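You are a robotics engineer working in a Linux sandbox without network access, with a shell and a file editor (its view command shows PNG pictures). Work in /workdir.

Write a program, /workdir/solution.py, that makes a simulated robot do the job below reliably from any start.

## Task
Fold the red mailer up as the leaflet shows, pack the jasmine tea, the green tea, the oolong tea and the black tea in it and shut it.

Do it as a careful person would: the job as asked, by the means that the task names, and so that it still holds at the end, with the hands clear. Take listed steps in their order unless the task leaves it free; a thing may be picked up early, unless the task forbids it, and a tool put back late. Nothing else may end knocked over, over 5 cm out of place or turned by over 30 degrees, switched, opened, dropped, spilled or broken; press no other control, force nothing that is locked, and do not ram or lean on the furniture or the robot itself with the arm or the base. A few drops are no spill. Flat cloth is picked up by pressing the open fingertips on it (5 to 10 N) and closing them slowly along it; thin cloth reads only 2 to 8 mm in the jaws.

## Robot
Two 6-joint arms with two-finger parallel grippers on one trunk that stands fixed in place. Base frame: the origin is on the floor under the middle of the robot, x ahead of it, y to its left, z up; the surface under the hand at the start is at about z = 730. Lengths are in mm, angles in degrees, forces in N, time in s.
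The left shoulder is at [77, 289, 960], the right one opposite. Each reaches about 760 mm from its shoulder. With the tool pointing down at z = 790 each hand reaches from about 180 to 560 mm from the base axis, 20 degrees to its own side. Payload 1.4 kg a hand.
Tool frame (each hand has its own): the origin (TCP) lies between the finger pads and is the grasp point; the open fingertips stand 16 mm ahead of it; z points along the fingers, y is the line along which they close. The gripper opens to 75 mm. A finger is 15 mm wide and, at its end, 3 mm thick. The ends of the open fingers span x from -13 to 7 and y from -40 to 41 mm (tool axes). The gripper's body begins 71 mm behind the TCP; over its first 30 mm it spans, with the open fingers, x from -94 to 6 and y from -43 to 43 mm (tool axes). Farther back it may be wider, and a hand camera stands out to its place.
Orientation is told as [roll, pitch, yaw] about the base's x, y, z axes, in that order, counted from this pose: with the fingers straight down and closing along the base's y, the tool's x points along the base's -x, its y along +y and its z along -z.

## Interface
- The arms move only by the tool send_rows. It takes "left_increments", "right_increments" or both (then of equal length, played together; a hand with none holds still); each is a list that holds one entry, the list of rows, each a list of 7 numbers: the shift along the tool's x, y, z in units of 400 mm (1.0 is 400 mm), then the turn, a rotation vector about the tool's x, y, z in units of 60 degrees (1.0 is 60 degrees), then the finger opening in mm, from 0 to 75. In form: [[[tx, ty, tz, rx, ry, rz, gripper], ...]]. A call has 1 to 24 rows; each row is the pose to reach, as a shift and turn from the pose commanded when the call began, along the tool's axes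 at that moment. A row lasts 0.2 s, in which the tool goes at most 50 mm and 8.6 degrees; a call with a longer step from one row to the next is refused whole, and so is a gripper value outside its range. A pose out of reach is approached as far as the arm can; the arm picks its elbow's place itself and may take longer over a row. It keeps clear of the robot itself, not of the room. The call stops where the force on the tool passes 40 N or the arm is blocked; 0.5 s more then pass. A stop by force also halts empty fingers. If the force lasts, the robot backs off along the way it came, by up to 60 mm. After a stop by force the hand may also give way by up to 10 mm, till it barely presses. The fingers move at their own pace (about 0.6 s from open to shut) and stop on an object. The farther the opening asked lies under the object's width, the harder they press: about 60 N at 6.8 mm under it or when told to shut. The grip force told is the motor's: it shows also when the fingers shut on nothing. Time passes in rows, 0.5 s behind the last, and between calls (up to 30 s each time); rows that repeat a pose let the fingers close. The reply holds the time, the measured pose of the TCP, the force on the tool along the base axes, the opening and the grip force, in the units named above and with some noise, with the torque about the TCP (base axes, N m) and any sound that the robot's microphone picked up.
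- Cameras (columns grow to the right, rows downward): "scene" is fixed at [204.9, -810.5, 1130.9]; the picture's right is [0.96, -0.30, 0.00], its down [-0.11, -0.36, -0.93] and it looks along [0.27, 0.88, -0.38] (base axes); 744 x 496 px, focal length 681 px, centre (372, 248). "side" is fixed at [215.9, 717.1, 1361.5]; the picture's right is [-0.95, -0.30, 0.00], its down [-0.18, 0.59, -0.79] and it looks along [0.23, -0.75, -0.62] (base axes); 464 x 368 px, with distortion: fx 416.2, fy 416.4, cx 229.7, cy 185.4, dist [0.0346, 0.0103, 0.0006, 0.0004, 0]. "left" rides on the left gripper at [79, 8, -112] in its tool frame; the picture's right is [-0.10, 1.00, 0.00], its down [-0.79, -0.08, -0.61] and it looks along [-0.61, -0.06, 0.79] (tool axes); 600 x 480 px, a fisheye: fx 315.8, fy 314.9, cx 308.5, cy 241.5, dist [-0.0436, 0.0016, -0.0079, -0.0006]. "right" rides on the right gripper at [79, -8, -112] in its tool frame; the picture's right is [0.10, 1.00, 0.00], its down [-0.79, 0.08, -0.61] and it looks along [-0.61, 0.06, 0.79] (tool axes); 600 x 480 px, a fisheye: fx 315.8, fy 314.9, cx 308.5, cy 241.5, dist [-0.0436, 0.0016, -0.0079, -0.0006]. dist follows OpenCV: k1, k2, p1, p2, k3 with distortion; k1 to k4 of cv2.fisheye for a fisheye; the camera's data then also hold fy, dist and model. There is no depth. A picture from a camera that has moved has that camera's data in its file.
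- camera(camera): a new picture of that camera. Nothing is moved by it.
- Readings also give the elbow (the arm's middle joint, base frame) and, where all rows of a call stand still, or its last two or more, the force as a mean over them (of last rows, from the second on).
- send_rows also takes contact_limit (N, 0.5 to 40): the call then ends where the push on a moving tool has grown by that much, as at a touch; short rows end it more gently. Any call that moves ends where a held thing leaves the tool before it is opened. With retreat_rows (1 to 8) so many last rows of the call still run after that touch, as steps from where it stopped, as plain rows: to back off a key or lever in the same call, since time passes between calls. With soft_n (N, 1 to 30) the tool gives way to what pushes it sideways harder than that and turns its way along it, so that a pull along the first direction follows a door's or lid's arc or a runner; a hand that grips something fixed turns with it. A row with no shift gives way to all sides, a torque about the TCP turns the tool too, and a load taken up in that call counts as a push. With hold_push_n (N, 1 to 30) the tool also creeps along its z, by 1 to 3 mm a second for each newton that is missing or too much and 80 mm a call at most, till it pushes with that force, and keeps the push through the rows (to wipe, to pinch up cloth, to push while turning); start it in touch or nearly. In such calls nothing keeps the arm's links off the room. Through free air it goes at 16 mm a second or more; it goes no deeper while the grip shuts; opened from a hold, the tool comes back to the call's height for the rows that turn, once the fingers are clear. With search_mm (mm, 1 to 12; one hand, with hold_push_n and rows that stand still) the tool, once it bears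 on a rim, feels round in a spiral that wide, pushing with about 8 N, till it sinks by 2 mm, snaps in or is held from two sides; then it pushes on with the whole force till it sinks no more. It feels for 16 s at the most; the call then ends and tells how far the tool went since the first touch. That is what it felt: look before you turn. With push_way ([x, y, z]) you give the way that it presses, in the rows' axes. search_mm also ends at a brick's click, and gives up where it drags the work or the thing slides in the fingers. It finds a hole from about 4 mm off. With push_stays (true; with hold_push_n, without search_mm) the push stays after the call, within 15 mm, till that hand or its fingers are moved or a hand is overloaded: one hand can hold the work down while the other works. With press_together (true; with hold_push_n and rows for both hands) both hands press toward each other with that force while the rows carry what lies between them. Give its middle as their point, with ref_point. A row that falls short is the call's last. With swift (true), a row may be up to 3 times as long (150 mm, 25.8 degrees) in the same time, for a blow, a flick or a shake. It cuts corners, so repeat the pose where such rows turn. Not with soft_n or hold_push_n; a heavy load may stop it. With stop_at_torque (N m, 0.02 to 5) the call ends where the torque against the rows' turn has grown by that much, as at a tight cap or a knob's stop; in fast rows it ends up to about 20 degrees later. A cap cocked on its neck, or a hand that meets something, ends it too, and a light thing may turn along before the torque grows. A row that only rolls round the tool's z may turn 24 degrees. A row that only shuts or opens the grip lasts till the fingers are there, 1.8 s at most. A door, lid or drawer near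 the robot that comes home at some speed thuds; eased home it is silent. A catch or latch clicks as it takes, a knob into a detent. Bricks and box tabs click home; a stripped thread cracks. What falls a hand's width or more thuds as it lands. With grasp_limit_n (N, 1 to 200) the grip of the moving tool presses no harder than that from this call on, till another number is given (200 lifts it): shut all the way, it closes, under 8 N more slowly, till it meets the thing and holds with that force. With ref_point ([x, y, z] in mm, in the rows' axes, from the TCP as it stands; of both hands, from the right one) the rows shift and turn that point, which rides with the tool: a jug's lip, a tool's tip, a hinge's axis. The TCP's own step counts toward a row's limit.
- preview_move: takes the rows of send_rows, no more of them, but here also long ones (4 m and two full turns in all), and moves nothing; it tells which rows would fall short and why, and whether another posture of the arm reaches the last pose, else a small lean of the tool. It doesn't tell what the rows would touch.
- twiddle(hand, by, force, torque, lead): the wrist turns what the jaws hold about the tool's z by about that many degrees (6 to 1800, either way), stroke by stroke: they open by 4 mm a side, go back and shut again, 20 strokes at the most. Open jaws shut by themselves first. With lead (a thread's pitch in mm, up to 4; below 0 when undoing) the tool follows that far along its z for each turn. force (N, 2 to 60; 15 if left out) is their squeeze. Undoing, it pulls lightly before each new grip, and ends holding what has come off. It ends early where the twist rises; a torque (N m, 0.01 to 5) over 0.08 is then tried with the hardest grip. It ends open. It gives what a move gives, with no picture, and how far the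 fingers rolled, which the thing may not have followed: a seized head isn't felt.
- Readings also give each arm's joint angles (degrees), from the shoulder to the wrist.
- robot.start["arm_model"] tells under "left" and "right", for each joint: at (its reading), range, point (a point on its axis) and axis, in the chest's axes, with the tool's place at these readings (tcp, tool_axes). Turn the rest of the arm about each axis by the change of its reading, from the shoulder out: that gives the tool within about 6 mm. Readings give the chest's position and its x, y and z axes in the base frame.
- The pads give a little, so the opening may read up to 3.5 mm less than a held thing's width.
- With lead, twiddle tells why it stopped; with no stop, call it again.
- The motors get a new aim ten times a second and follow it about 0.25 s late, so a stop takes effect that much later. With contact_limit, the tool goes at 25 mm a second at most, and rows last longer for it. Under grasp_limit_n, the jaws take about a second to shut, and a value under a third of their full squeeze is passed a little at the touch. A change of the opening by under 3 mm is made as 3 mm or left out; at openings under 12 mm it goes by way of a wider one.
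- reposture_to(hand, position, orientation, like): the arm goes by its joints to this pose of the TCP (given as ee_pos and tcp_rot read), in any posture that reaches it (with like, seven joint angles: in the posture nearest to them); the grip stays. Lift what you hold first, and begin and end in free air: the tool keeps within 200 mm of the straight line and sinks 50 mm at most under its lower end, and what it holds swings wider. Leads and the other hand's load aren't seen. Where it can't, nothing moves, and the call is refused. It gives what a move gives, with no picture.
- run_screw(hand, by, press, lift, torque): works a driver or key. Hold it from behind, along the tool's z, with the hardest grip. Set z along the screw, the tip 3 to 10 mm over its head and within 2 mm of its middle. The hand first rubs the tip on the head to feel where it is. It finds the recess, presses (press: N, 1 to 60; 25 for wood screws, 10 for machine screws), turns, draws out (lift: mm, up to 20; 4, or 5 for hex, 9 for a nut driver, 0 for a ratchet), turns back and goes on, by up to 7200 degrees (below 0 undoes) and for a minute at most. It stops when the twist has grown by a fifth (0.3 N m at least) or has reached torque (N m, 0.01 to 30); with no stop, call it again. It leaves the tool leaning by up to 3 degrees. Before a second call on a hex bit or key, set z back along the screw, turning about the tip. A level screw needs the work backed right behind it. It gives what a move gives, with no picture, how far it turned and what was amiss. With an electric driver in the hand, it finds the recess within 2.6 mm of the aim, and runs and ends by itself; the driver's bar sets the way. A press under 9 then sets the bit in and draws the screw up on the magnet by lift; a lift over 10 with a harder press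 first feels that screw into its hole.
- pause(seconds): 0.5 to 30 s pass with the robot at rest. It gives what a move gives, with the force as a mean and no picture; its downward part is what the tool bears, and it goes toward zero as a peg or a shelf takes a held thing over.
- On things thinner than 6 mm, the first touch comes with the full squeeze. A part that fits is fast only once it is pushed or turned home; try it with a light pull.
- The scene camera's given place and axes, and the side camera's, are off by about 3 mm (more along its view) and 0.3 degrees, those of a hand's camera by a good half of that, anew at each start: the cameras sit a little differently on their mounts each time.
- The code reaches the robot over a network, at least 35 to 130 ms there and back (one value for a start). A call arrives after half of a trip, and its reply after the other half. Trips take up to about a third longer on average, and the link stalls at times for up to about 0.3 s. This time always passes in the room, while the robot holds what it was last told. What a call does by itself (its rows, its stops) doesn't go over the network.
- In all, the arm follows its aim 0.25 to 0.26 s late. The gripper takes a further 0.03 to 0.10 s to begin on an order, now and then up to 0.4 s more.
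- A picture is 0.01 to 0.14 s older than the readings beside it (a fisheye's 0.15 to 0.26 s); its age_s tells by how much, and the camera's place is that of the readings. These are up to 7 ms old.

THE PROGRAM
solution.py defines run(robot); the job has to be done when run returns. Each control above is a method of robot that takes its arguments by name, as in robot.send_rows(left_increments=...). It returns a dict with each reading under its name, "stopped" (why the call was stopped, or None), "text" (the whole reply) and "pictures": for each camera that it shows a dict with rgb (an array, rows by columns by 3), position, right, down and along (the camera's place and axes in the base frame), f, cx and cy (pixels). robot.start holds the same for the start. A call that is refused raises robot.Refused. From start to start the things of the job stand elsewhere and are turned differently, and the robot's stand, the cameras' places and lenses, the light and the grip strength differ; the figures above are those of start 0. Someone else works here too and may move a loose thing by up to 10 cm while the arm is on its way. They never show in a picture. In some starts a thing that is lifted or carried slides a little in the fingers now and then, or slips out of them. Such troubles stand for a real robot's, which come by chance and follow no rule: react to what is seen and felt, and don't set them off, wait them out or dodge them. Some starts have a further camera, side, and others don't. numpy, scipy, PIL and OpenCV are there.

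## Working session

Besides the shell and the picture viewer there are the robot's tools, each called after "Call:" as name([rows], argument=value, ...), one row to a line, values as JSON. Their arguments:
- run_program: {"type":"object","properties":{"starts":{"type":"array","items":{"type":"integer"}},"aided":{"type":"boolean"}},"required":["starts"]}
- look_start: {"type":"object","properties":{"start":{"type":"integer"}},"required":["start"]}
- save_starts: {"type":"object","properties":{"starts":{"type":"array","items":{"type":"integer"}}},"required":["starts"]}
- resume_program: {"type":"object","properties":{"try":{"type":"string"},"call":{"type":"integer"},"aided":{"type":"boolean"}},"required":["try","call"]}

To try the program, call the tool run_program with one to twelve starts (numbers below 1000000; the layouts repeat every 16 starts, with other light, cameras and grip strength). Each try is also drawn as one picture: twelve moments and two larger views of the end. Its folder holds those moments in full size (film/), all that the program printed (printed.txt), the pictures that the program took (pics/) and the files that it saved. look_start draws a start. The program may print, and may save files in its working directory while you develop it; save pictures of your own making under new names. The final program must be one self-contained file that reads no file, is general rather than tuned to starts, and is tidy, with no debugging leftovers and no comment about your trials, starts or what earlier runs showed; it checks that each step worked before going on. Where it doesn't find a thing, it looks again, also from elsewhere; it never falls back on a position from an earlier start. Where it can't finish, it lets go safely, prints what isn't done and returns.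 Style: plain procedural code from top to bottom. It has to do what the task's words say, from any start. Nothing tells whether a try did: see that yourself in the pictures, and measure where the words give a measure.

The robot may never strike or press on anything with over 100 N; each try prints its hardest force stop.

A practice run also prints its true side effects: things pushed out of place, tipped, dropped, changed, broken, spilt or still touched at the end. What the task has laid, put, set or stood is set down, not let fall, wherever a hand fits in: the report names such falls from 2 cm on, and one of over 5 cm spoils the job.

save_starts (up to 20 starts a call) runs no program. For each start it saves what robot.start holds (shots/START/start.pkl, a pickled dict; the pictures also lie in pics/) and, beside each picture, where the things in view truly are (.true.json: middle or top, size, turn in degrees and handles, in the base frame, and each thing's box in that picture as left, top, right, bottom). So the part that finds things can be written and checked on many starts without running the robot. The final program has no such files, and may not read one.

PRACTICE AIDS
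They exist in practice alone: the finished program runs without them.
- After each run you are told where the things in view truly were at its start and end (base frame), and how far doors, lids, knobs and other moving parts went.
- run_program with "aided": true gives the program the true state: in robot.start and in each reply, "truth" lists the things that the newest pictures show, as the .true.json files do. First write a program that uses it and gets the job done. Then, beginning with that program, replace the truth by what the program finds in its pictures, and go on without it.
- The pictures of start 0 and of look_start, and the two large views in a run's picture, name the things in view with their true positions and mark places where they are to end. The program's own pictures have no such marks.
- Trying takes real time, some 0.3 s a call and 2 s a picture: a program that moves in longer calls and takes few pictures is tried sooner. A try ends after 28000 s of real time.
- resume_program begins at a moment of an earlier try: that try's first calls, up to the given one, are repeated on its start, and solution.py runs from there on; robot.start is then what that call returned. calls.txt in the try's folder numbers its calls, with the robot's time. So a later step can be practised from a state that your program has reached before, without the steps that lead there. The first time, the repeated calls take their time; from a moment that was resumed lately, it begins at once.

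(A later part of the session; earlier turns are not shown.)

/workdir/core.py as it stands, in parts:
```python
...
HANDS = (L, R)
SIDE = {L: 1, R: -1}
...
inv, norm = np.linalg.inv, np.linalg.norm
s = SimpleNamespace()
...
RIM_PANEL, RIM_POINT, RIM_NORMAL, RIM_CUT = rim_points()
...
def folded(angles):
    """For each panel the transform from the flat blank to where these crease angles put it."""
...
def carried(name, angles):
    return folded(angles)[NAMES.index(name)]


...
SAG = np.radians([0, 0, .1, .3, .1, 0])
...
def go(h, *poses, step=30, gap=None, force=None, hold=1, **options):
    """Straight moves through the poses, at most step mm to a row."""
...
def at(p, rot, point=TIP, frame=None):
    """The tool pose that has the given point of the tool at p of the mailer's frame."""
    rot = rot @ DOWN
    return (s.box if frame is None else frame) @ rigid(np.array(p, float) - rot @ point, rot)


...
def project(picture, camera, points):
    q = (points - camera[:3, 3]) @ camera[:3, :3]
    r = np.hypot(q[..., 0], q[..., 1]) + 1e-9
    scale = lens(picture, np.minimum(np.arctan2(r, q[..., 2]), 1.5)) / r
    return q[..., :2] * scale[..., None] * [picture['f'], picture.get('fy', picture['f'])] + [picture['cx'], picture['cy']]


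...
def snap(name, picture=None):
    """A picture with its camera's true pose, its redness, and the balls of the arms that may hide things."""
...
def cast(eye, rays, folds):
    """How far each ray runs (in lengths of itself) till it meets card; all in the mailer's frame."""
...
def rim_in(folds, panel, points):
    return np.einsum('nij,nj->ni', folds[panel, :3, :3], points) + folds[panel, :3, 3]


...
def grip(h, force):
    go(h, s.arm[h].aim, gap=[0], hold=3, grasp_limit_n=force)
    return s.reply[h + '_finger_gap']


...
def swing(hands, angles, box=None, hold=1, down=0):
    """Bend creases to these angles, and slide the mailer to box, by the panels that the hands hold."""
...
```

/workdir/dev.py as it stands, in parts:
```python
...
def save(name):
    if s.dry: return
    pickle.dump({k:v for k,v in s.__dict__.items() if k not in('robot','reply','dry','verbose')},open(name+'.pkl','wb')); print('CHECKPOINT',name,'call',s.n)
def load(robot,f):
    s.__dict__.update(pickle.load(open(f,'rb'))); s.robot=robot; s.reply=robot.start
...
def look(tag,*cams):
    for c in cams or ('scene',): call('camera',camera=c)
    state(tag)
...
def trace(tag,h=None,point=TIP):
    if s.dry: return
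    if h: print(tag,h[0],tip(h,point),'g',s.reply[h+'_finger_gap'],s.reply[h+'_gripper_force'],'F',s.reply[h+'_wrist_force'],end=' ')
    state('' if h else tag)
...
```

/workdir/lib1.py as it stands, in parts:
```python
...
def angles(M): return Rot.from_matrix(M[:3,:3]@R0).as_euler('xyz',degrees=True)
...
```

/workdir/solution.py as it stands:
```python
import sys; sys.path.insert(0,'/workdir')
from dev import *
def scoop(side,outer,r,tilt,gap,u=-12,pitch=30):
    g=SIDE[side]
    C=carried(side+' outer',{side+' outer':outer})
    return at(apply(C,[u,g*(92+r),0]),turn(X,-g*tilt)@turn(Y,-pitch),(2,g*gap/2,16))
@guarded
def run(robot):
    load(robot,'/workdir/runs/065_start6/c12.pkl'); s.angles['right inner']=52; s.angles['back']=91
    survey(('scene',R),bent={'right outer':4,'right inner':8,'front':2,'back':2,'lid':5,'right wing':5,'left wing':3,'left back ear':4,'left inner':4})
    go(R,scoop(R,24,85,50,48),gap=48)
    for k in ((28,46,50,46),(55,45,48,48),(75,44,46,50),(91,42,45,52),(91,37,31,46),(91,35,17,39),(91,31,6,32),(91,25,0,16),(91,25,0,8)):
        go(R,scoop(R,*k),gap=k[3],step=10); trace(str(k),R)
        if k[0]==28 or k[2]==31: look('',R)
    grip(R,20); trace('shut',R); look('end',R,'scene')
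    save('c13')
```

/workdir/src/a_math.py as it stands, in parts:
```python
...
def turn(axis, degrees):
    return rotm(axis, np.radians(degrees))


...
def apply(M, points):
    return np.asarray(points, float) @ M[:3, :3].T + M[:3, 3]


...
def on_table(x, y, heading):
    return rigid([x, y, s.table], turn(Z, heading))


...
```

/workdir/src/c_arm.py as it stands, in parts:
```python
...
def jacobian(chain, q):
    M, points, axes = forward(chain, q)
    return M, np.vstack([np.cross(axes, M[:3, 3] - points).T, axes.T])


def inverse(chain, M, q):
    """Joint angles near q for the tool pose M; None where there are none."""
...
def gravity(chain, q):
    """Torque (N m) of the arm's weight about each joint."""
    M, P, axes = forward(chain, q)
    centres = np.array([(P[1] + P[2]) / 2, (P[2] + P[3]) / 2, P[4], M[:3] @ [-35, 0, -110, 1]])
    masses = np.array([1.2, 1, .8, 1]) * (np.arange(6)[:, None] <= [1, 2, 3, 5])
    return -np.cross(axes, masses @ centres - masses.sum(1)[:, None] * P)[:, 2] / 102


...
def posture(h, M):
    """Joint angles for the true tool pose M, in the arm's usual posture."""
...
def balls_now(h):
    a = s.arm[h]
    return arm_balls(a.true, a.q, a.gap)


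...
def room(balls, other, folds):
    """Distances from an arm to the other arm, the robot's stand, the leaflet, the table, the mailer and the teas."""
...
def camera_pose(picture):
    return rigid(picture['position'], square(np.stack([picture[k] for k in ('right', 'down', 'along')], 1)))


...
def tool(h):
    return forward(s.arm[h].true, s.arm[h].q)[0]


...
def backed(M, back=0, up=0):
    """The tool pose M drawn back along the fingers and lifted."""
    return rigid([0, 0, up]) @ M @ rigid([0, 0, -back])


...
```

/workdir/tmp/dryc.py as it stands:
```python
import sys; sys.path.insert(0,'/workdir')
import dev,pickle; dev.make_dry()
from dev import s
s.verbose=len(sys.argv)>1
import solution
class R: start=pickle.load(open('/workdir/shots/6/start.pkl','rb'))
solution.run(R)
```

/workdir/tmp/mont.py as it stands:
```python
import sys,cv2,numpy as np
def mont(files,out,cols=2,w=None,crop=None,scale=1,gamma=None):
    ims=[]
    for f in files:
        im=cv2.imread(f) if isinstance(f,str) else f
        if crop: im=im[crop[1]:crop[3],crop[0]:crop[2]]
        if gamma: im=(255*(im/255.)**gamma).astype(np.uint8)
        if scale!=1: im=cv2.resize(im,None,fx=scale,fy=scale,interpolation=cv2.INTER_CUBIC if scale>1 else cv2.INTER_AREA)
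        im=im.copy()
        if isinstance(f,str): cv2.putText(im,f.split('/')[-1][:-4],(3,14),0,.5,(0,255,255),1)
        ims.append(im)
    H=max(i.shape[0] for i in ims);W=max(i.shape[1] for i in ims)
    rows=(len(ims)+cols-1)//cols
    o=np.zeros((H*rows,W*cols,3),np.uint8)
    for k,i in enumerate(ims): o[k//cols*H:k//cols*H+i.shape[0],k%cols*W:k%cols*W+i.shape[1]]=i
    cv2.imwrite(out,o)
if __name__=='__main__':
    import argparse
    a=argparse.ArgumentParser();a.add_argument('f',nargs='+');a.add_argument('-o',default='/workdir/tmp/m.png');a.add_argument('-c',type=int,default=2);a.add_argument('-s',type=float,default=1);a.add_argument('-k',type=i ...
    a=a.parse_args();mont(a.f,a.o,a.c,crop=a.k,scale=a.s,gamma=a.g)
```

View /workdir/tmp/m.png

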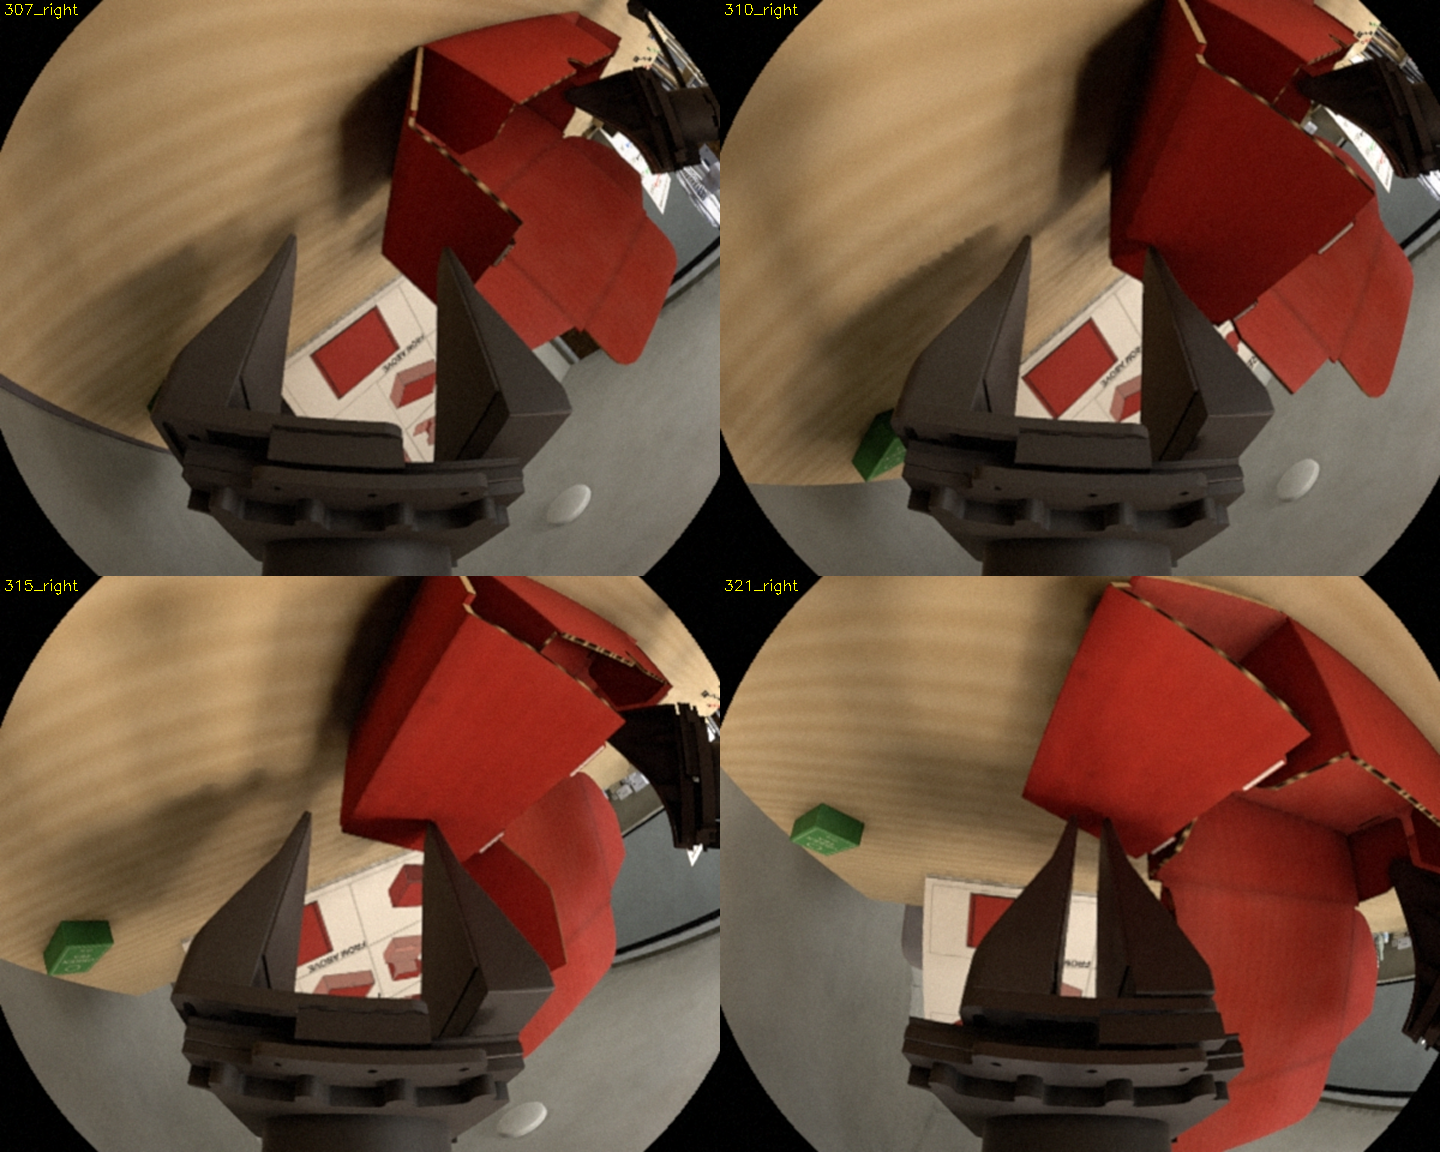

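```bash
cd /workdir && cat > tmp/ov.py <<'E'
"overlay helpers: view from a saved picture with a checkpoint's calibration"
import sys,json,pickle; sys.path.insert(0,'/workdir')
import dev; from dev import *
from mont import mont
def use(ck): s.__dict__.update(pickle.load(open(ck,'rb')))
def pic(f):
    p=json.load(open(f[:-4]+'.json')); p['rgb']=cv2.imread(f)[...,::-1].copy(); return p
def viewof(f):
    p=pic(f); name=f[:-4].split('_')[-1]
    if name in HANDS:
        a=s.arm[name]; M=camera_pose(p)@inv(a.told_mount); q=inverse(a.read,M,posture(name,M)); a.motors=q; a.q=q+SAG*gravity(a.read,q)
    return core.snap(name,p)
def draw(v,box,angles,cam=None,k=2,col=(0,255,0),im=None):
    cam=v.camera if cam is None else cam
    im=cv2.resize(v.picture['rgb'][...,::-1],None,fx=k,fy=k,interpolation=cv2.INTER_CUBIC) if im is None else im
    F=folded(angles); loc=inv(box)@cam; P=rim_in(F,RIM_PANEL,RIM_POINT); ray=P-loc[:3,3]
    ok=cast(loc[:3,3],ray,F)>1-3/norm(ray,axis=1)
    for p in project(v.picture,loc,P[ok]): cv2.circle(im,tuple(np.int32((p+.5)*k)),1,col,-1)
    return im
def tips(v,im,gap,k=2):
    for g in(-1,1):
        for p in project(v.picture,v.camera,apply(tool(v.name),[(7,g*gap/2,16),(-3,g*gap/2,16)])): cv2.circle(im,tuple(np.int32((p+.5)*k)),2,(255,255,0),-1)
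E
cat > tmp/o1.py <<'E'
from ov import *
use('/workdir/runs/065_start6/c12.pkl')
A={'right outer':38,'right inner':52,'right front ear':89,'right back ear':80,'left front ear':79,'left back ear':54,'front':90,'back':92,'right wing':15,'left inner':49}
v=viewof('/workdir/runs/066_start6/pics/307_right.png'); a=draw(v,on_table(410.5,-44,10),A,k=1.6); tips(v,a,56,1.6); print(np.degrees(s.arm[R].q))
v=viewof('/workdir/runs/066_start6/pics/310_right.png'); b=draw(v,on_table(400.5,-25,1),{**A,'right outer':42,'right top':2,'right inner':60,'right back ear':88},k=1.6); tips(v,b,44.5,1.6); print(np.degrees(s.arm[R].q))
mont([a,b],'/workdir/tmp/m.png',2)
E
cd tmp && python o1.py
```

```text
[ -9.3  29.4 126.7   3.2  43.8   3.3]
[ -2.   35.6 131.1 -20.   46.2  19.2]
```

View /workdir/tmp/m.png

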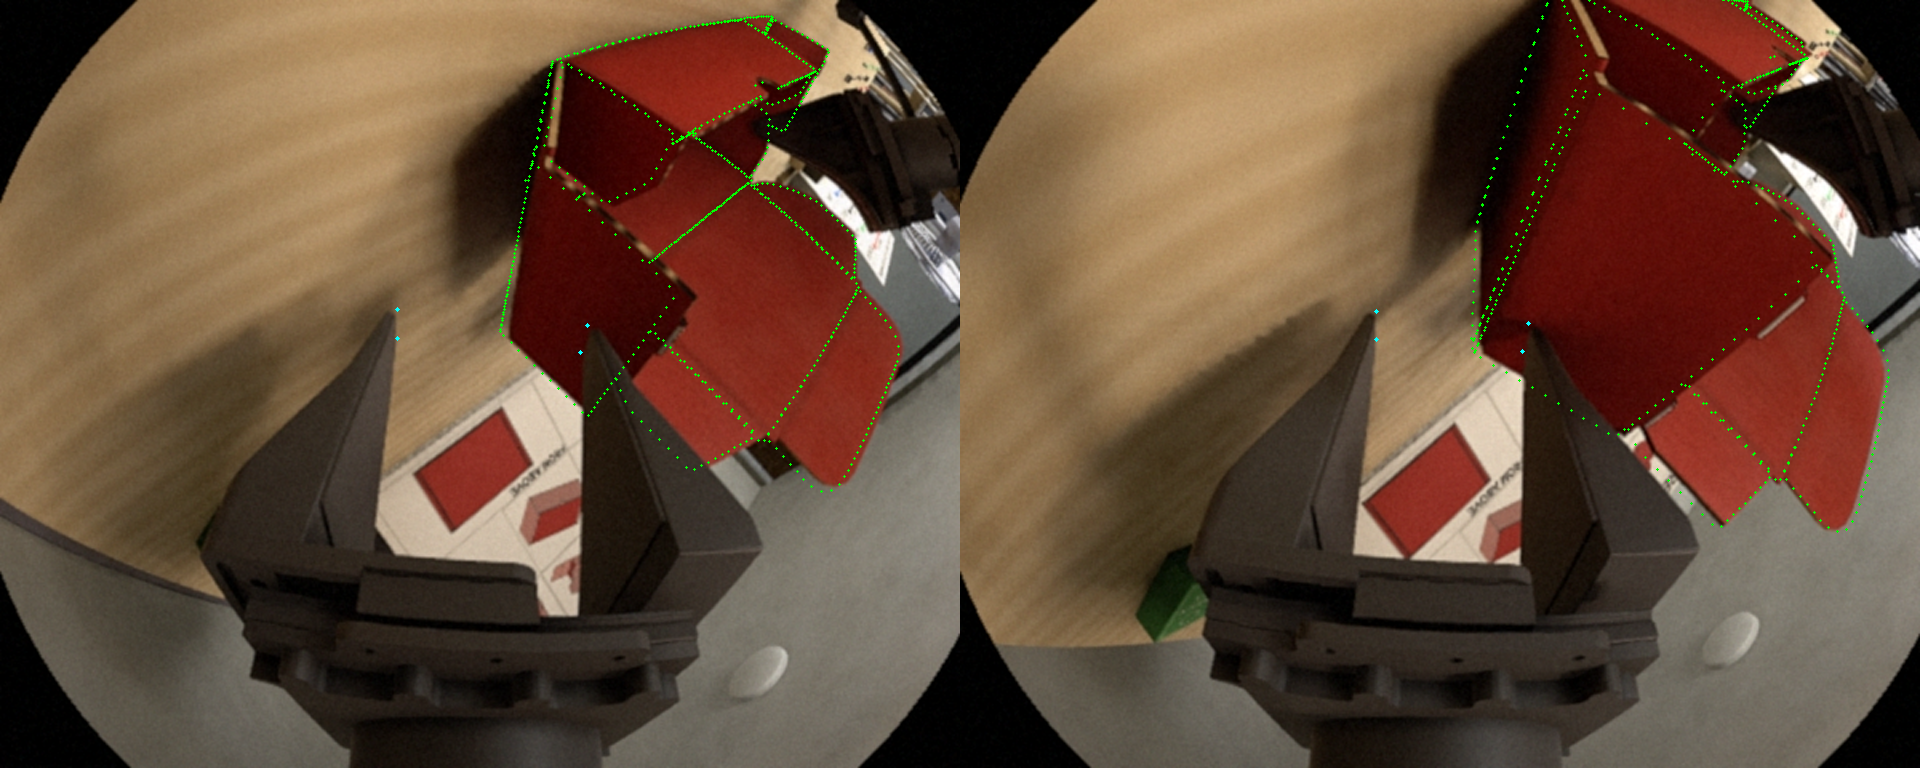

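```bash
cd /workdir && cat runs/066_start6/calls.txt | tail -20; cat > tmp/o2.py <<'E'
from ov import *
use('/workdir/runs/065_start6/c12.pkl')
print('aim',apply(inv(s.box)@s.arm[L].aim,TIP),'now',tip(L),np.degrees(s.arm[L].q), s.arm[L].force)
v=viewof('/workdir/runs/066_start6/pics/320_left.png'); print('end',tip(L),np.degrees(s.arm[L].q))
use('/workdir/runs/065_start6/c12.pkl')
v=viewof('/workdir/runs/066_start6/pics/310_right.png'); s.arm[R].gap=46
print(tip(R),np.degrees(s.arm[R].q)); print(room(balls_now(R),balls_now(L),folded(s.angles)))
import solution
q=posture(R,solution.scoop(R,28,46,50,46)); print(np.degrees(q))
M,J=jacobian(s.arm[R].true,q); tau=(q-s.arm[R].q)*STIFFNESS; print('tau',tau.round(2).tolist(), np.linalg.solve(J.T,tau*1000))
B=balls_now(R); print(B[42:].round())
E
cd tmp && python o2.py; cd ..; python tmp/mont.py runs/066_start6/film/0{2,5,7}*.png runs/066_start6/pics/322_scene.png -c 2
```

```text
250 417.2 s send_rows
251 417.2 s camera
252 417.3 s camera
253 417.4 s camera
254 417.4 s camera
255 418.7 s send_rows
256 420.3 s send_rows
257 420.3 s camera
258 421.7 s send_rows
259 423.4 s send_rows
260 424.6 s send_rows
261 426.5 s send_rows
262 426.5 s camera
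263 428.0 s send_rows
264 429.2 s send_rows
265 430.1 s send_rows
266 431.4 s send_rows
267 431.5 s camera
268 431.6 s camera
269 431.6 s camera
aim [ 29.2 108.2  34. ] now [ 29.4 106.1  36.1] [ 36.5  31.7 142.1 -46.9  99.6   2.9] [-0. -0. -6.]
end [ 45.5 130.7  36.8] [ 35.1  32.2 143.2 -48.9 105.7   3.7]
[  -1.  -138.5   40.4] [ -2.   35.6 131.1 -20.   46.2  19.2]
{'arm': np.float64(206.15714031520002), 'stand': np.float64(106.7542933245029), 'leaflet': np.float64(188.33333710081013), 'table': np.float64(20.5415678739256), 'mailer': np.float64(-6.74095719679414), 'jasmine tea': np.float64(396.16766558064177), 'green tea': np.float64(86.41620201894342), 'oolong tea': np.float64(424.0975904361089), 'black tea': np.float64(52.74448456337764)}
[ -0.2  36.6 131.1 -19.3  43.2  19.2]
tau [2.62, 1.4, 0.1, 0.12, -0.52, 0.01] [  2.6   6.8  -4.9 318.7 240.8 544.7]
[[ 468. -283.  830.   16.]
 [ 466. -263.  852.   16.]
 [ 463. -242.  874.   16.]
 [ 447. -276.  821.   16.]
 [ 444. -256.  843.   16.]
 [ 441. -236.  865.   16.]
 [ 426. -270.  812.   16.]
 [ 423. -250.  834.   16.]
 [ 420. -230.  856.   16.]
 [ 404. -264.  804.   16.]
 [ 401. -244.  826.   16.]
 [ 398. -223.  848.   16.]
 [ 449. -276.  861.   18.]
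 [ 423. -270.  852.   31.]
 [ 412. -287.  867.   31.]
 [ 401. -304.  881.   31.]
 [ 361. -269.  844.    8.]
 [ 334. -261.  833.    8.]
 [ 299. -249.  818.   22.]
 [ 401. -265.  803.    8.]
 [ 396. -224.  849.    8.]
 [ 469. -285.  831.    8.]
 [ 464. -244.  876.    8.]
 [ 398. -316.  893.   31.]
 [ 422. -317.  911.   31.]
 [ 442. -317.  925.   31.]
 [ 389. -315.  932.   35.]
 [ 351. -313.  951.   42.]
 [ 328. -312.  996.   42.]
 [ 304. -311. 1040.   42.]
 [ 281. -309. 1085.   42.]
 [ 257. -308. 1130.   42.]
 [ 234. -307. 1174.   42.]]
```

View /workdir/tmp/m.png

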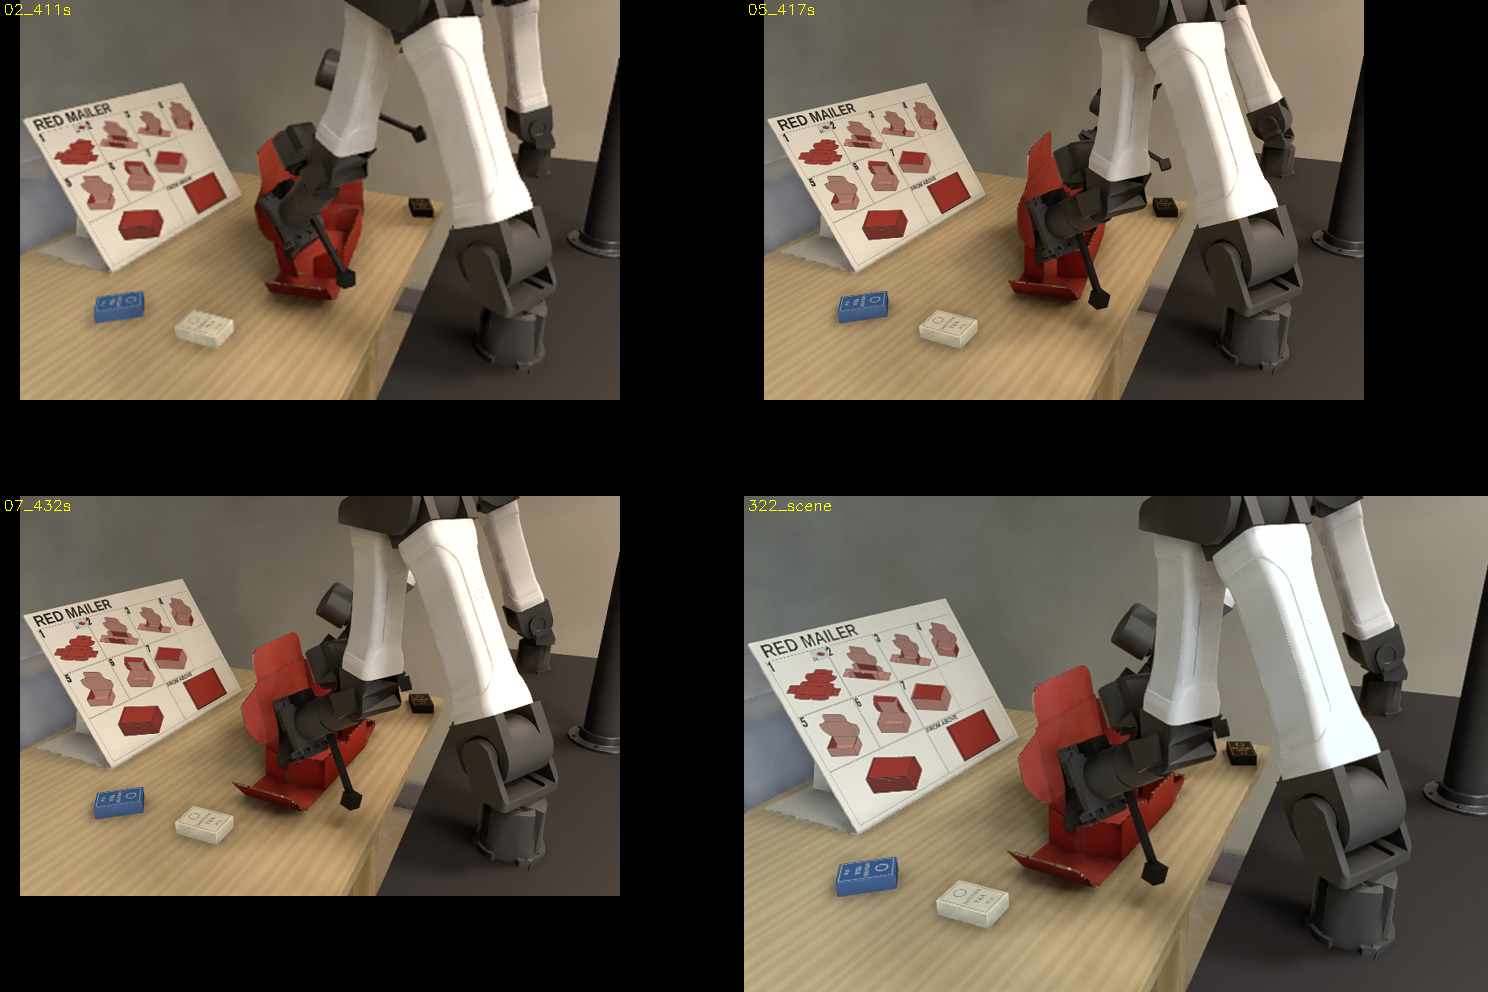

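```bash
cd /workdir
cat > solution.py <<'E'
import sys; sys.path.insert(0,'/workdir')
from dev import *
def scoop(side,outer,r,tilt,gap,u=-18,pitch=30):
    g=SIDE[side]
    C=carried(side+' outer',{side+' outer':outer})
    return at(apply(C,[u,g*(92+r),0]),turn(X,-g*tilt)@turn(Y,-pitch),(2,g*gap/2,16))
@guarded
def run(robot):
    load(robot,'/workdir/runs/065_start6/c12.pkl'); s.angles['right inner']=52; s.angles['back']=91
    s.box=on_table(410,-43,10)
    swing([L],{'back':77},down=6)
    go(R,scoop(R,24,85,50,48),gap=48)
    for k in ((28,46,50,46),(55,45,48,48),(75,44,46,50),(91,42,45,52),(91,37,31,46),(91,35,17,39),(91,31,6,32),(91,25,0,16),(91,25,0,8)):
        go(R,scoop(R,*k),gap=k[3],step=10); trace(str(k),R)
        if k[1]==42: swing([L],{'back':90},down=6)
        if k[0]==28 or k[2]==31: look('',R)
    grip(R,20); trace('shut',R); look('end',R,'scene')
    save('c13')
E
python tmp/dryc.py
```

```text
    run:11 swing:897 left marg 37 [ 31.  29. 130. -21.  89.   7.] {'mailer': -9}
    run:47 run:14 right marg 40 [ -1.  36. 132. -20.  43.  19.] {'mailer': -7}

    run:47 run:14 right marg 39 [  9.  28. 135. -20.  53.  26.] {'mailer': -8}
    run:47 run:14 right marg 41 [ 15.  25. 134. -13.  68.  22.] {'mailer': -10}

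    run:47 run:14 right marg 43 [ 22.  24. 131.  -6.  83.  19.] {'mailer': -10}
end
```

Call:
resume_program(try="runs/065_start6", call=252, aided=true)

```text
start 6: the program ran to its end; ended at 435 s after 17 calls; force stops 0; side effects: present left back ear is still touched; present right side is still touched; present right inner is still touched; picture: runs/067_start6/film.png
truly, at the start (base frame, mm): red mailer middle [377.0, -31.0, 731.0], turned -88.0 degrees; jasmine tea middle [469.0, 258.0, 740.0], turned -90.0 degrees; red mailer inside top [381.0, -31.0, 732.0], turned -88.0 degrees; green tea middle [577.0, -320.0, 740.0], turned -141.0 degrees; oolong tea middle [625.0, 261.0, 740.0], turned 128.0 degrees; black tea middle [279.0, -320.0, 740.0], turned -158.0 degrees; red mailer right outer wall middle [381.0, -153.0, 731.0], turned to -0.0 degrees (shut 90.0, open 0.0); red mailer right wall top middle [382.0, -185.0, 731.0], turned to 0.0 degrees (shut 90.0, open 0.0); red mailer right front ear middle [296.0, -148.0, 731.0], turned to -0.0 degrees (shut 90.0, open 0.0); red mailer right inner wall middle [383.0, -216.0, 731.0], turned to 0.0 degrees (shut 90.0, open 0.0); red mailer left front ear middle [289.0, 80.0, 731.0], turned to -0.0 degrees (shut 90.0, open 0.0); red mailer right back ear middle [464.0, -142.0, 731.0], turned to 0.0 degrees (shut 90.0, open 0.0); red mailer front wall middle [291.0, -34.0, 731.0], turned to 0.0 degrees (shut 90.0, open 0.0); red mailer left outer wall middle [373.0, 90.0, 731.0], turned to -0.0 degrees (shut 90.0, open 0.0); red mailer left wall top middle [371.0, 122.0, 731.0], turned to 0.0 degrees (shut 90.0, open 0.0); red mailer back wall middle [462.0, -28.0, 731.0],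 turned to -0.0 degrees (shut 90.0, open 0.0)
truly, at the end (base frame, mm): red mailer middle [408.0, -41.0, 731.0], turned -81.0 degrees; jasmine tea middle [469.0, 258.0, 740.0], turned -90.0 degrees; green tea middle [577.0, -320.0, 740.0], turned -141.0 degrees; oolong tea middle [625.0, 261.0, 740.0], turned 128.0 degrees; black tea middle [279.0, -320.0, 740.0], turned -158.0 degrees; red mailer right front ear middle [391.0, -134.0, 759.0], turned to 90.0 degrees (shut 90.0, open 0.0); red mailer right inner wall middle [421.0, -126.0, 764.0], turned to 126.2 degrees (shut 90.0, open 0.0); red mailer right wall top middle [422.0, -129.0, 792.0], turned to 52.0 degrees (shut 90.0, open 0.0); red mailer left back ear middle [426.0, 67.0, 758.0], turned to 55.1 degrees (shut 90.0, open 0.0); red mailer right outer wall middle [422.0, -131.0, 761.0], turned to 90.5 degrees (shut 90.0, open 0.0); red mailer left outer wall middle [389.0, 79.0, 732.0], turned to 0.7 degrees (shut 90.0, open 0.0); red mailer left front ear middle [361.0, 47.0, 759.0], turned to 79.4 degrees (shut 90.0, open 0.0); red mailer left wall top middle [384.0, 111.0, 732.0], turned to 0.8 degrees (shut 90.0, open 0.0); red mailer left inner wall middle [380.0, 132.0, 754.0], turned to 49.0 degrees (shut 90.0, open 0.0); red mailer left lid wing middle [445.0, 70.0, 846.0], turned to 0.1 degrees (shut 90.0, open 0.0); red mailer front wall middle [352.0, -50.0, 760.0], turned to 89.6 degrees (shut 90.0, open 0.0)
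truly, parts that move: red mailer right outer wall turns from 90 (shut) to 0 (open) degrees: -0 at the start, -0 to 90.6 on the way, 90.5 at the end; red mailer right wall top turns from 90 (shut) to 0 (open) degrees: 0 at the start, -0.6 to 52 on the way, 52 at the end; red mailer right front ear turns from 90 (shut) to 0 (open) degrees: -0 at the start, -0 to 90.2 on the way, 90 at the end; red mailer right inner wall turns from 90 (shut) to 0 (open) degrees: 0 at the start, 0 to 138.4 on the way, 126.2 at the end; red mailer left front ear turns from 90 (shut) to 0 (open) degrees: -0 at the start, -0 to 79.4 on the way, 79.4 at the end; red mailer right back ear turns from 90 (shut) to 0 (open) degrees: 0 at the start, 0 to 0 on the way, 0 at the end; red mailer front wall turns from 90 (shut) to 0 (open) degrees: 0 at the start, 0 to 89.6 on the way, 89.6 at the end; red mailer left outer wall turns from 90 (shut) to 0 (open) degrees: -0 at the start, -0 to 0.8 on the way, 0.7 at the end
swung l [ 39.  107.8  42.3] g 1.7 35.3 F [-0.8, -0.9, 1.1]  T 409 -44 10  ro=38 rfe=89 ri=52 lfe=79 rbe~80 front~90 back=78 rw~15 li=49 lbe=54
(28, 46, 50, 46) r [ -18.2 -115.6   45.8] g 45.4 0.7 F [-0.3, -4.0, 6.0]  T 409 -44 10  ro=70 rt=7 rfe=89 ri=103 lfe=79 rbe~80 front~90 back~78 rw=15 li=49 lbe=54
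 T 409 -44 10  ro=70 rt=7 rfe=89 ri=103 lfe=79 rbe~80 front~90 back~78 rw=15 li=49 lbe=54
(55, 45, 48, 48) r [ -16.1 -103.    54.9] g 48.4 0.1 F [3.9, -1.0, -3.7]  T 409 -44 10  ro=68 rt=5 rfe=89 ri=91 lfe=79 rbe~80 front~90 back~78 rw=15 li=49 lbe=54
(75, 44, 46, 50) r [-17.6 -88.1  59.4] g 48.7 1.1 F [4.0, -1.8, -3.9]  T 409 -44 10  ro=76 rt=4 rfe=89 ri=86 lfe=79 rbe~80 front=90 back~78 rw~15 li=49 lbe=54
(91, 42, 45, 52) r [-17.1 -76.9  58.9] g 51.5 0.4 F [4.2, -2.4, -2.2]  T 409 -44 10  ro=90 rt=3 rfe=90 ri=75 lfe=79 rbe~80 front=90 back~78 rw~15 li=49 lbe=54
swung l [ 29.2 108.5  36.8] g 1.7 34.5 F [0.0, 1.0, 9.2]  T 408 -43 10  ro=89 rt=3 rfe=90 ri=76 lfe=79 rbe~80 front~90 back~78 rw=1 li=49 lbe=54
(91, 37, 31, 46) r [-16.  -73.7  51.4] g 44.8 0.5 F [-1.2, -0.3, -2.8]  T 408 -43 10  ro=90 rt=4 rfe=90 ri=95 lfe=79 rbe~80 front=90 back~78 rw~1 li=49 lbe=54
 T 408 -43 10  ro=90 rt=4 rfe=90 ri=95 lfe=79 rbe~80 front=90 back~78 rw~1 li=49 lbe=54
(91, 35, 17, 39) r [-15.5 -73.5  42.4] g 37.8 1.1 F [0.5, -0.4, -2.8]  T 408 -42 9  ro=90 rt=6 rfe=90 ri=114 lfe=79 rbe~80 front=90 back~78 rw~1 li=49 lbe=54
(91, 31, 6, 32) r [-15.6 -75.5  36.3] g 31.1 0.5 F [-5.0, -4.3, 2.2]  T 408 -42 9  ro=90 rt=8 rfe=90 ri=128 lfe=79 rbe~80 front=90 back~78 rw~1 li=49 lbe=55
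(91, 25, 0, 16) r [-16.3 -81.3  34. ] g 17.1 7.1 F [-7.3, -4.2, 7.7]  T 407 -41 9  ro=90 rt=19 rfe=90 ri=138 lfe=79 rbe~80 front=90 back~78 rw~1 li=49 lbe=55
(91, 25, 0, 8) r [-15.3 -84.8  32.5] g 9.8 19.1 F [-2.1, 1.0, 10.0]  T 408 -41 9  ro=91 rt=41 rfe=90 ri=131 lfe=79 rbe~80 front=90 back~78 rw~1 li=49 lbe=55
shut r [-15.  -86.2  31.8] g 7.3 28.6 F [-2.2, 0.6, 9.1]  T 408 -41 9  ro=90 rt=51 rfe=90 ri=127 lfe=79 rbe~80 front=90 back~78 rw~1 li=49 lbe=55
end T 408 -41 9  ro=90 rt=52 rfe=90 ri=126 lfe=79 rbe~80 front=90 back~78 rw~1 li=49 lbe=55
CHECKPOINT c13 call 269
```

```bash
cd /workdir
cat > solution.py <<'E'
import sys; sys.path.insert(0,'/workdir')
from dev import *
def astride(side,u,z,pitch):
    return at([u,SIDE[side]*89,z],turn(Y,-pitch))
@guarded
def run(robot):
    load(robot,'/workdir/runs/067_start6/c13.pkl'); s.angles.update({'right outer':90,'right top':52,'right inner':126,'right wing':1,'right back ear':90})
    s.box=on_table(411.5,-41,9)
    go(R,astride(R,-15,30,30),gap=[14]); trace('loose',R)
    go(R,astride(R,15,24,45),step=8); trace('pitched',R); look('',R)
    go(R,astride(R,15,16,45),gap=[0],step=4,grasp_limit_n=6); trace('16',R)
    for z,f in ((12,0),(8,0),(5,0),(5,10),(5,20)):
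        go(R,astride(R,15,z,45),step=4,force=-Z*f,lever=(6,0,-62),hold=2); trace(str((z,f)),R)
    look('end',R,'scene')
    save('c14')
E
python tmp/dryc.py
```

```text
end
```

Call:
resume_program(try="runs/067_start6", call=269, aided=true)

```text
start 6: the program ran to its end; ended at 445 s after 11 calls; force stops 0; side effects: present left back ear is still touched; present right side is still touched; present right inner is still touched; present right roll is still touched; picture: runs/068_start6/film.png
truly, at the start (base frame, mm): red mailer middle [377.0, -31.0, 731.0], turned -88.0 degrees; jasmine tea middle [469.0, 258.0, 740.0], turned -90.0 degrees; red mailer inside top [381.0, -31.0, 732.0], turned -88.0 degrees; green tea middle [577.0, -320.0, 740.0], turned -141.0 degrees; oolong tea middle [625.0, 261.0, 740.0], turned 128.0 degrees; black tea middle [279.0, -320.0, 740.0], turned -158.0 degrees; red mailer right outer wall middle [381.0, -153.0, 731.0], turned to -0.0 degrees (shut 90.0, open 0.0); red mailer right wall top middle [382.0, -185.0, 731.0], turned to 0.0 degrees (shut 90.0, open 0.0); red mailer right front ear middle [296.0, -148.0, 731.0], turned to -0.0 degrees (shut 90.0, open 0.0); red mailer right inner wall middle [383.0, -216.0, 731.0], turned to 0.0 degrees (shut 90.0, open 0.0); red mailer left front ear middle [289.0, 80.0, 731.0], turned to -0.0 degrees (shut 90.0, open 0.0); red mailer right back ear middle [464.0, -142.0, 731.0], turned to 0.0 degrees (shut 90.0, open 0.0); red mailer front wall middle [291.0, -34.0, 731.0], turned to 0.0 degrees (shut 90.0, open 0.0); red mailer left outer wall middle [373.0, 90.0, 731.0], turned to -0.0 degrees (shut 90.0, open 0.0); red mailer left wall top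 middle [371.0, 122.0, 731.0], turned to 0.0 degrees (shut 90.0, open 0.0); red mailer back wall middle [462.0, -28.0, 731.0], turned to -0.0 degrees (shut 90.0, open 0.0)
truly, at the end (base frame, mm): red mailer middle [410.0, -41.0, 731.0], turned -80.0 degrees; jasmine tea middle [469.0, 258.0, 740.0], turned -90.0 degrees; green tea middle [577.0, -320.0, 740.0], turned -141.0 degrees; oolong tea middle [625.0, 261.0, 740.0], turned 128.0 degrees; black tea middle [279.0, -320.0, 740.0], turned -158.0 degrees; red mailer right outer wall middle [427.0, -131.0, 761.0], turned to 90.2 degrees (shut 90.0, open 0.0); red mailer right inner wall middle [426.0, -126.0, 764.0], turned to 116.7 degrees (shut 90.0, open 0.0); red mailer left back ear middle [427.0, 68.0, 759.0], turned to 54.0 degrees (shut 90.0, open 0.0); red mailer right front ear middle [395.0, -134.0, 759.0], turned to 89.7 degrees (shut 90.0, open 0.0); red mailer right wall top middle [427.0, -129.0, 791.0], turned to 63.2 degrees (shut 90.0, open 0.0); red mailer left outer wall middle [389.0, 79.0, 732.0], turned to 0.7 degrees (shut 90.0, open 0.0); red mailer left front ear middle [362.0, 46.0, 759.0], turned to 79.4 degrees (shut 90.0, open 0.0); red mailer left wall top middle [383.0, 110.0, 732.0], turned to 0.8 degrees (shut 90.0, open 0.0); red mailer left inner wall middle [379.0, 131.0, 754.0], turned to 49.0 degrees (shut 90.0, open 0.0); red mailer left lid wing middle [445.0, 71.0, 846.0], turned to 0.1 degrees (shut 90.0, open 0.0); red mailer back wall middle [465.0, -31.0, 761.0], turned to 91.5 degrees (shut 90.0, open 0.0)
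truly, parts that move: red mailer right outer wall turns from 90 (shut) to 0 (open) degrees: -0 at the start, -0 to 90.6 on the way, 90.2 at the end; red mailer right wall top turns from 90 (shut) to 0 (open) degrees: 0 at the start, -0.6 to 63.2 on the way, 63.2 at the end; red mailer right front ear turns from 90 (shut) to 0 (open) degrees: -0 at the start, -0 to 90.2 on the way, 89.7 at the end; red mailer right inner wall turns from 90 (shut) to 0 (open) degrees: 0 at the start, 0 to 138.4 on the way, 116.7 at the end; red mailer left front ear turns from 90 (shut) to 0 (open) degrees: -0 at the start, -0 to 79.4 on the way, 79.4 at the end; red mailer right back ear turns from 90 (shut) to 0 (open) degrees: 0 at the start, 0 to 0 on the way, 0 at the end; red mailer front wall turns from 90 (shut) to 0 (open) degrees: 0 at the start, 0 to 89.6 on the way, 89.6 at the end; red mailer left outer wall turns from 90 (shut) to 0 (open) degrees: -0 at the start, -0 to 0.8 on the way, 0.7 at the end
loose r [-16.2 -86.6  28.9] g 14.0 0.5 F [-3.7, -3.9, 1.5]  T 408 -41 9  ro=90 rt=50 rfe=90 ri=121 lfe=79 rbe~80 front=90 back~78 rw~1 li=49 lbe=55
pitched r [ 11.9 -86.5  20.8] g 14.0 0.2 F [0.5, 1.2, 3.9]  T 409 -41 10  ro=90 rt=49 rfe=90 ri=122 lfe=79 rbe~80 front~90 back~78 rw=-2 li=49 lbe=54
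 T 409 -41 10  ro=90 rt=49 rfe=90 ri=122 lfe=79 rbe~80 front~90 back~78 rw=-2 li=49 lbe=54
16 r [ 14.5 -88.   20.4] g 8.1 7.9 F [-5.0, -1.9, 8.8]  T 410 -41 10  ro=90 rt=54 rfe=90 ri=125 lfe=79 rbe~80 front~90 back~78 rw=-2 li=49 lbe=54
(12, 0) r [ 16.8 -87.9  18.3] g 7.8 6.8 F [-7.3, -4.0, 9.4]  T 410 -41 10  ro=90 rt=56 rfe=90 ri=123 lfe=79 rbe~80 front~90 back~78 rw=-2 li=49 lbe=54
(8, 0) r [ 18.7 -87.6  15.3] g 7.8 7.1 F [-6.0, -1.9, 8.6]  T 410 -41 10  ro=90 rt=58 rfe=90 ri=122 lfe=79 rbe~80 front~90 back~78 rw=-2 li=49 lbe=54
(5, 0) r [ 19.9 -87.8  13.3] g 7.8 6.8 F [-7.8, -4.1, 10.4]  T 410 -41 10  ro=90 rt=58 rfe=90 ri=122 lfe=79 rbe~80 front~90 back=92 rw~-2 li=49 lbe=54
(5, 10) r [ 18.6 -88.2   9.8] g 7.8 6.1 F [-5.7, -2.1, 16.6]  T 410 -41 10  ro=90 rt=59 rfe=90 ri=121 lfe=79 rbe~80 front~90 back=92 rw~-2 li=49 lbe=54
(5, 20) r [ 16.4 -88.7   7.9] g 7.8 6.7 F [-3.3, -0.6, 23.6]  T 410 -41 10  ro=90 rt=63 rfe=90 ri=117 lfe=79 rbe~80 front~90 back=92 rw~-2 li=49 lbe=54
end T 410 -41 10  ro=90 rt=63 rfe=90 ri=117 lfe=79 rbe~80 front~90 back=92 rw~-2 li=49 lbe=54
CHECKPOINT c14 call 280
```

```bash
cd /workdir && cat > solution.py <<'E'
import sys; sys.path.insert(0,'/workdir')
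from dev import *
def astride(side,u,z,pitch):
    return at([u,SIDE[side]*89,z],turn(Y,-pitch))
@guarded
def run(robot):
    load(robot,'/workdir/runs/068_start6/c14.pkl')
    for z,f in ((5,25),(5,30)):
        go(R,astride(R,15,z,45),step=4,force=-Z*f,lever=(6,0,-62),hold=4); trace(str((z,f)),R)
    look('',R)
    go(R,s.arm[R].aim,gap=[12],lever=(6,0,-62),hold=4); trace('open',R)
    go(R,s.arm[R].aim,gap=[0],lever=(6,0,-62),hold=6,grasp_limit_n=15); trace('shut',R)
    go(R,s.arm[R].aim,gap=[20],lever=(6,0,-62),hold=4); trace('open',R)
    go(R,backed(s.arm[R].aim,10),force=np.zeros(3),hold=4); trace('up',R)
    look('end',R,'scene')
    save('c15')
E
python tmp/dryc.py
```

```text
end
```

Call:
resume_program(try="runs/068_start6", call=280, aided=true)

```text
start 6: the program ran to its end; ended at 456 s after 9 calls; force stops 0; side effects: present left back ear is still touched; present right inner is still touched; picture: runs/069_start6/film.png
truly, at the start (base frame, mm): red mailer middle [377.0, -31.0, 731.0], turned -88.0 degrees; jasmine tea middle [469.0, 258.0, 740.0], turned -90.0 degrees; red mailer inside top [381.0, -31.0, 732.0], turned -88.0 degrees; green tea middle [577.0, -320.0, 740.0], turned -141.0 degrees; oolong tea middle [625.0, 261.0, 740.0], turned 128.0 degrees; black tea middle [279.0, -320.0, 740.0], turned -158.0 degrees; red mailer right outer wall middle [381.0, -153.0, 731.0], turned to -0.0 degrees (shut 90.0, open 0.0); red mailer right wall top middle [382.0, -185.0, 731.0], turned to 0.0 degrees (shut 90.0, open 0.0); red mailer right front ear middle [296.0, -148.0, 731.0], turned to -0.0 degrees (shut 90.0, open 0.0); red mailer right inner wall middle [383.0, -216.0, 731.0], turned to 0.0 degrees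 (shut 90.0, open 0.0); red mailer left front ear middle [289.0, 80.0, 731.0], turned to -0.0 degrees (shut 90.0, open 0.0); red mailer right back ear middle [464.0, -142.0, 731.0], turned to 0.0 degrees (shut 90.0, open 0.0); red mailer front wall middle [291.0, -34.0, 731.0], turned to 0.0 degrees (shut 90.0, open 0.0); red mailer left outer wall middle [373.0, 90.0, 731.0], turned to -0.0 degrees (shut 90.0, open 0.0); red mailer left wall top middle [371.0, 122.0, 731.0], turned to 0.0 degrees (shut 90.0, open 0.0); red mailer back wall middle [462.0, -28.0, 731.0], turned to -0.0 degrees (shut 90.0, open 0.0)
truly, at the end (base frame, mm): red mailer middle [408.0, -43.0, 731.0], turned -81.0 degrees; jasmine tea middle [469.0, 258.0, 740.0], turned -90.0 degrees; green tea middle [577.0, -320.0, 740.0], turned -141.0 degrees; oolong tea middle [625.0, 261.0, 740.0], turned 128.0 degrees; black tea middle [279.0, -320.0, 740.0], turned -158.0 degrees; red mailer right outer wall middle [423.0, -134.0, 761.0], turned to 89.6 degrees (shut 90.0, open 0.0); red mailer right inner wall middle [421.0, -125.0, 764.0], turned to 109.5 degrees (shut 90.0, open 0.0); red mailer right front ear middle [390.0, -137.0, 760.0], turned to 89.5 degrees (shut 90.0, open 0.0); red mailer left back ear middle [426.0, 65.0, 759.0], turned to 54.3 degrees (shut 90.0, open 0.0); red mailer right wall top middle [422.0, -132.0, 791.0], turned to 62.0 degrees (shut 90.0, open 0.0); red mailer left outer wall middle [388.0, 76.0, 732.0], turned to 0.7 degrees (shut 90.0, open 0.0); red mailer left front ear middle [360.0, 44.0, 760.0], turned to 79.4 degrees (shut 90.0, open 0.0); red mailer left wall top middle [383.0, 108.0, 732.0], turned to 0.8 degrees (shut 90.0, open 0.0); red mailer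 left inner wall middle [379.0, 129.0, 754.0], turned to 49.0 degrees (shut 90.0, open 0.0); red mailer left lid wing middle [444.0, 68.0, 846.0], turned to 0.1 degrees (shut 90.0, open 0.0); red mailer front wall middle [351.0, -53.0, 760.0], turned to 87.9 degrees (shut 90.0, open 0.0)
truly, parts that move: red mailer right outer wall turns from 90 (shut) to 0 (open) degrees: -0 at the start, -0 to 90.5 on the way, 89.6 at the end; red mailer right wall top turns from 90 (shut) to 0 (open) degrees: 0 at the start, 0 to 72.5 on the way, 62 at the end; red mailer right front ear turns from 90 (shut) to 0 (open) degrees: -0 at the start, -0 to 90 on the way, 89.5 at the end; red mailer right inner wall turns from 90 (shut) to 0 (open) degrees: 0 at the start, 0 to 126.2 on the way, 109.5 at the end; red mailer left front ear turns from 90 (shut) to 0 (open) degrees: -0 at the start, -0 to 79.4 on the way, 79.4 at the end; red mailer right back ear turns from 90 (shut) to 0 (open) degrees: 0 at the start, 0 to 0 on the way, 0 at the end; red mailer front wall turns from 90 (shut) to 0 (open) degrees: 0 at the start, 0 to 89.6 on the way, 87.9 at the end; red mailer left outer wall turns from 90 (shut) to 0 (open) degrees: -0 at the start, -0 to 0.7 on the way, 0.7 at the end
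(5, 25) r [ 13.5 -89.9   3.8] g 7.8 6.1 F [-2.8, -1.7, 25.0]  T 410 -41 10  ro=90 rt=66 rfe=90 ri=114 lfe=79 rbe~80 front~90 back=92 rw~-2 li=49 lbe=54
(5, 30) r [ 10.6 -91.    1.2] g 7.8 6.7 F [-1.0, -1.3, 27.5]  T 410 -41 10  ro=90 rt=68 rfe=90 ri=112 lfe=79 rbe~80 front~90 back=92 rw~-2 li=49 lbe=54
 T 410 -41 10  ro=90 rt=69 rfe=90 ri=111 lfe=79 rbe~80 front~90 back=92 rw~-2 li=49 lbe=54
open r [ 10.9 -90.8   0.5] g 11.8 0.3 F [-2.5, -0.6, 27.9]  T 410 -41 10  ro=90 rt=72 rfe=90 ri=104 lfe=79 rbe~80 front~90 back=91 rw~-2 li=49 lbe=54
shut r [ 10.6 -90.8   0.6] g 8.7 13.5 F [-1.9, -2.3, 28.4]  T 410 -41 10  ro=90 rt=72 rfe=90 ri=107 lfe=79 rbe~80 front~90 back=91 rw~-2 li=49 lbe=54
open r [ 11.2 -87.7   0.9] g 19.6 0.0 F [1.1, 0.8, 27.2]  T 410 -41 10  ro=90 rt=72 rfe=90 ri=107 lfe=79 rbe~80 front~90 back=92 rw~-2 li=49 lbe=54
up r [  2.  -89.3   8.7] g 19.9 0.4 F [3.3, 0.0, -5.7]  T 408 -43 9  ro=90 rt=62 rfe=90 ri=110 lfe=79 rbe~80 front=88 back~92 rw~-2 li=49 lbe=54
end T 408 -43 9  ro=90 rt=62 rfe=90 ri=110 lfe=79 rbe~80 front=88 back~92 rw~-2 li=49 lbe=54
CHECKPOINT c15 call 289
```

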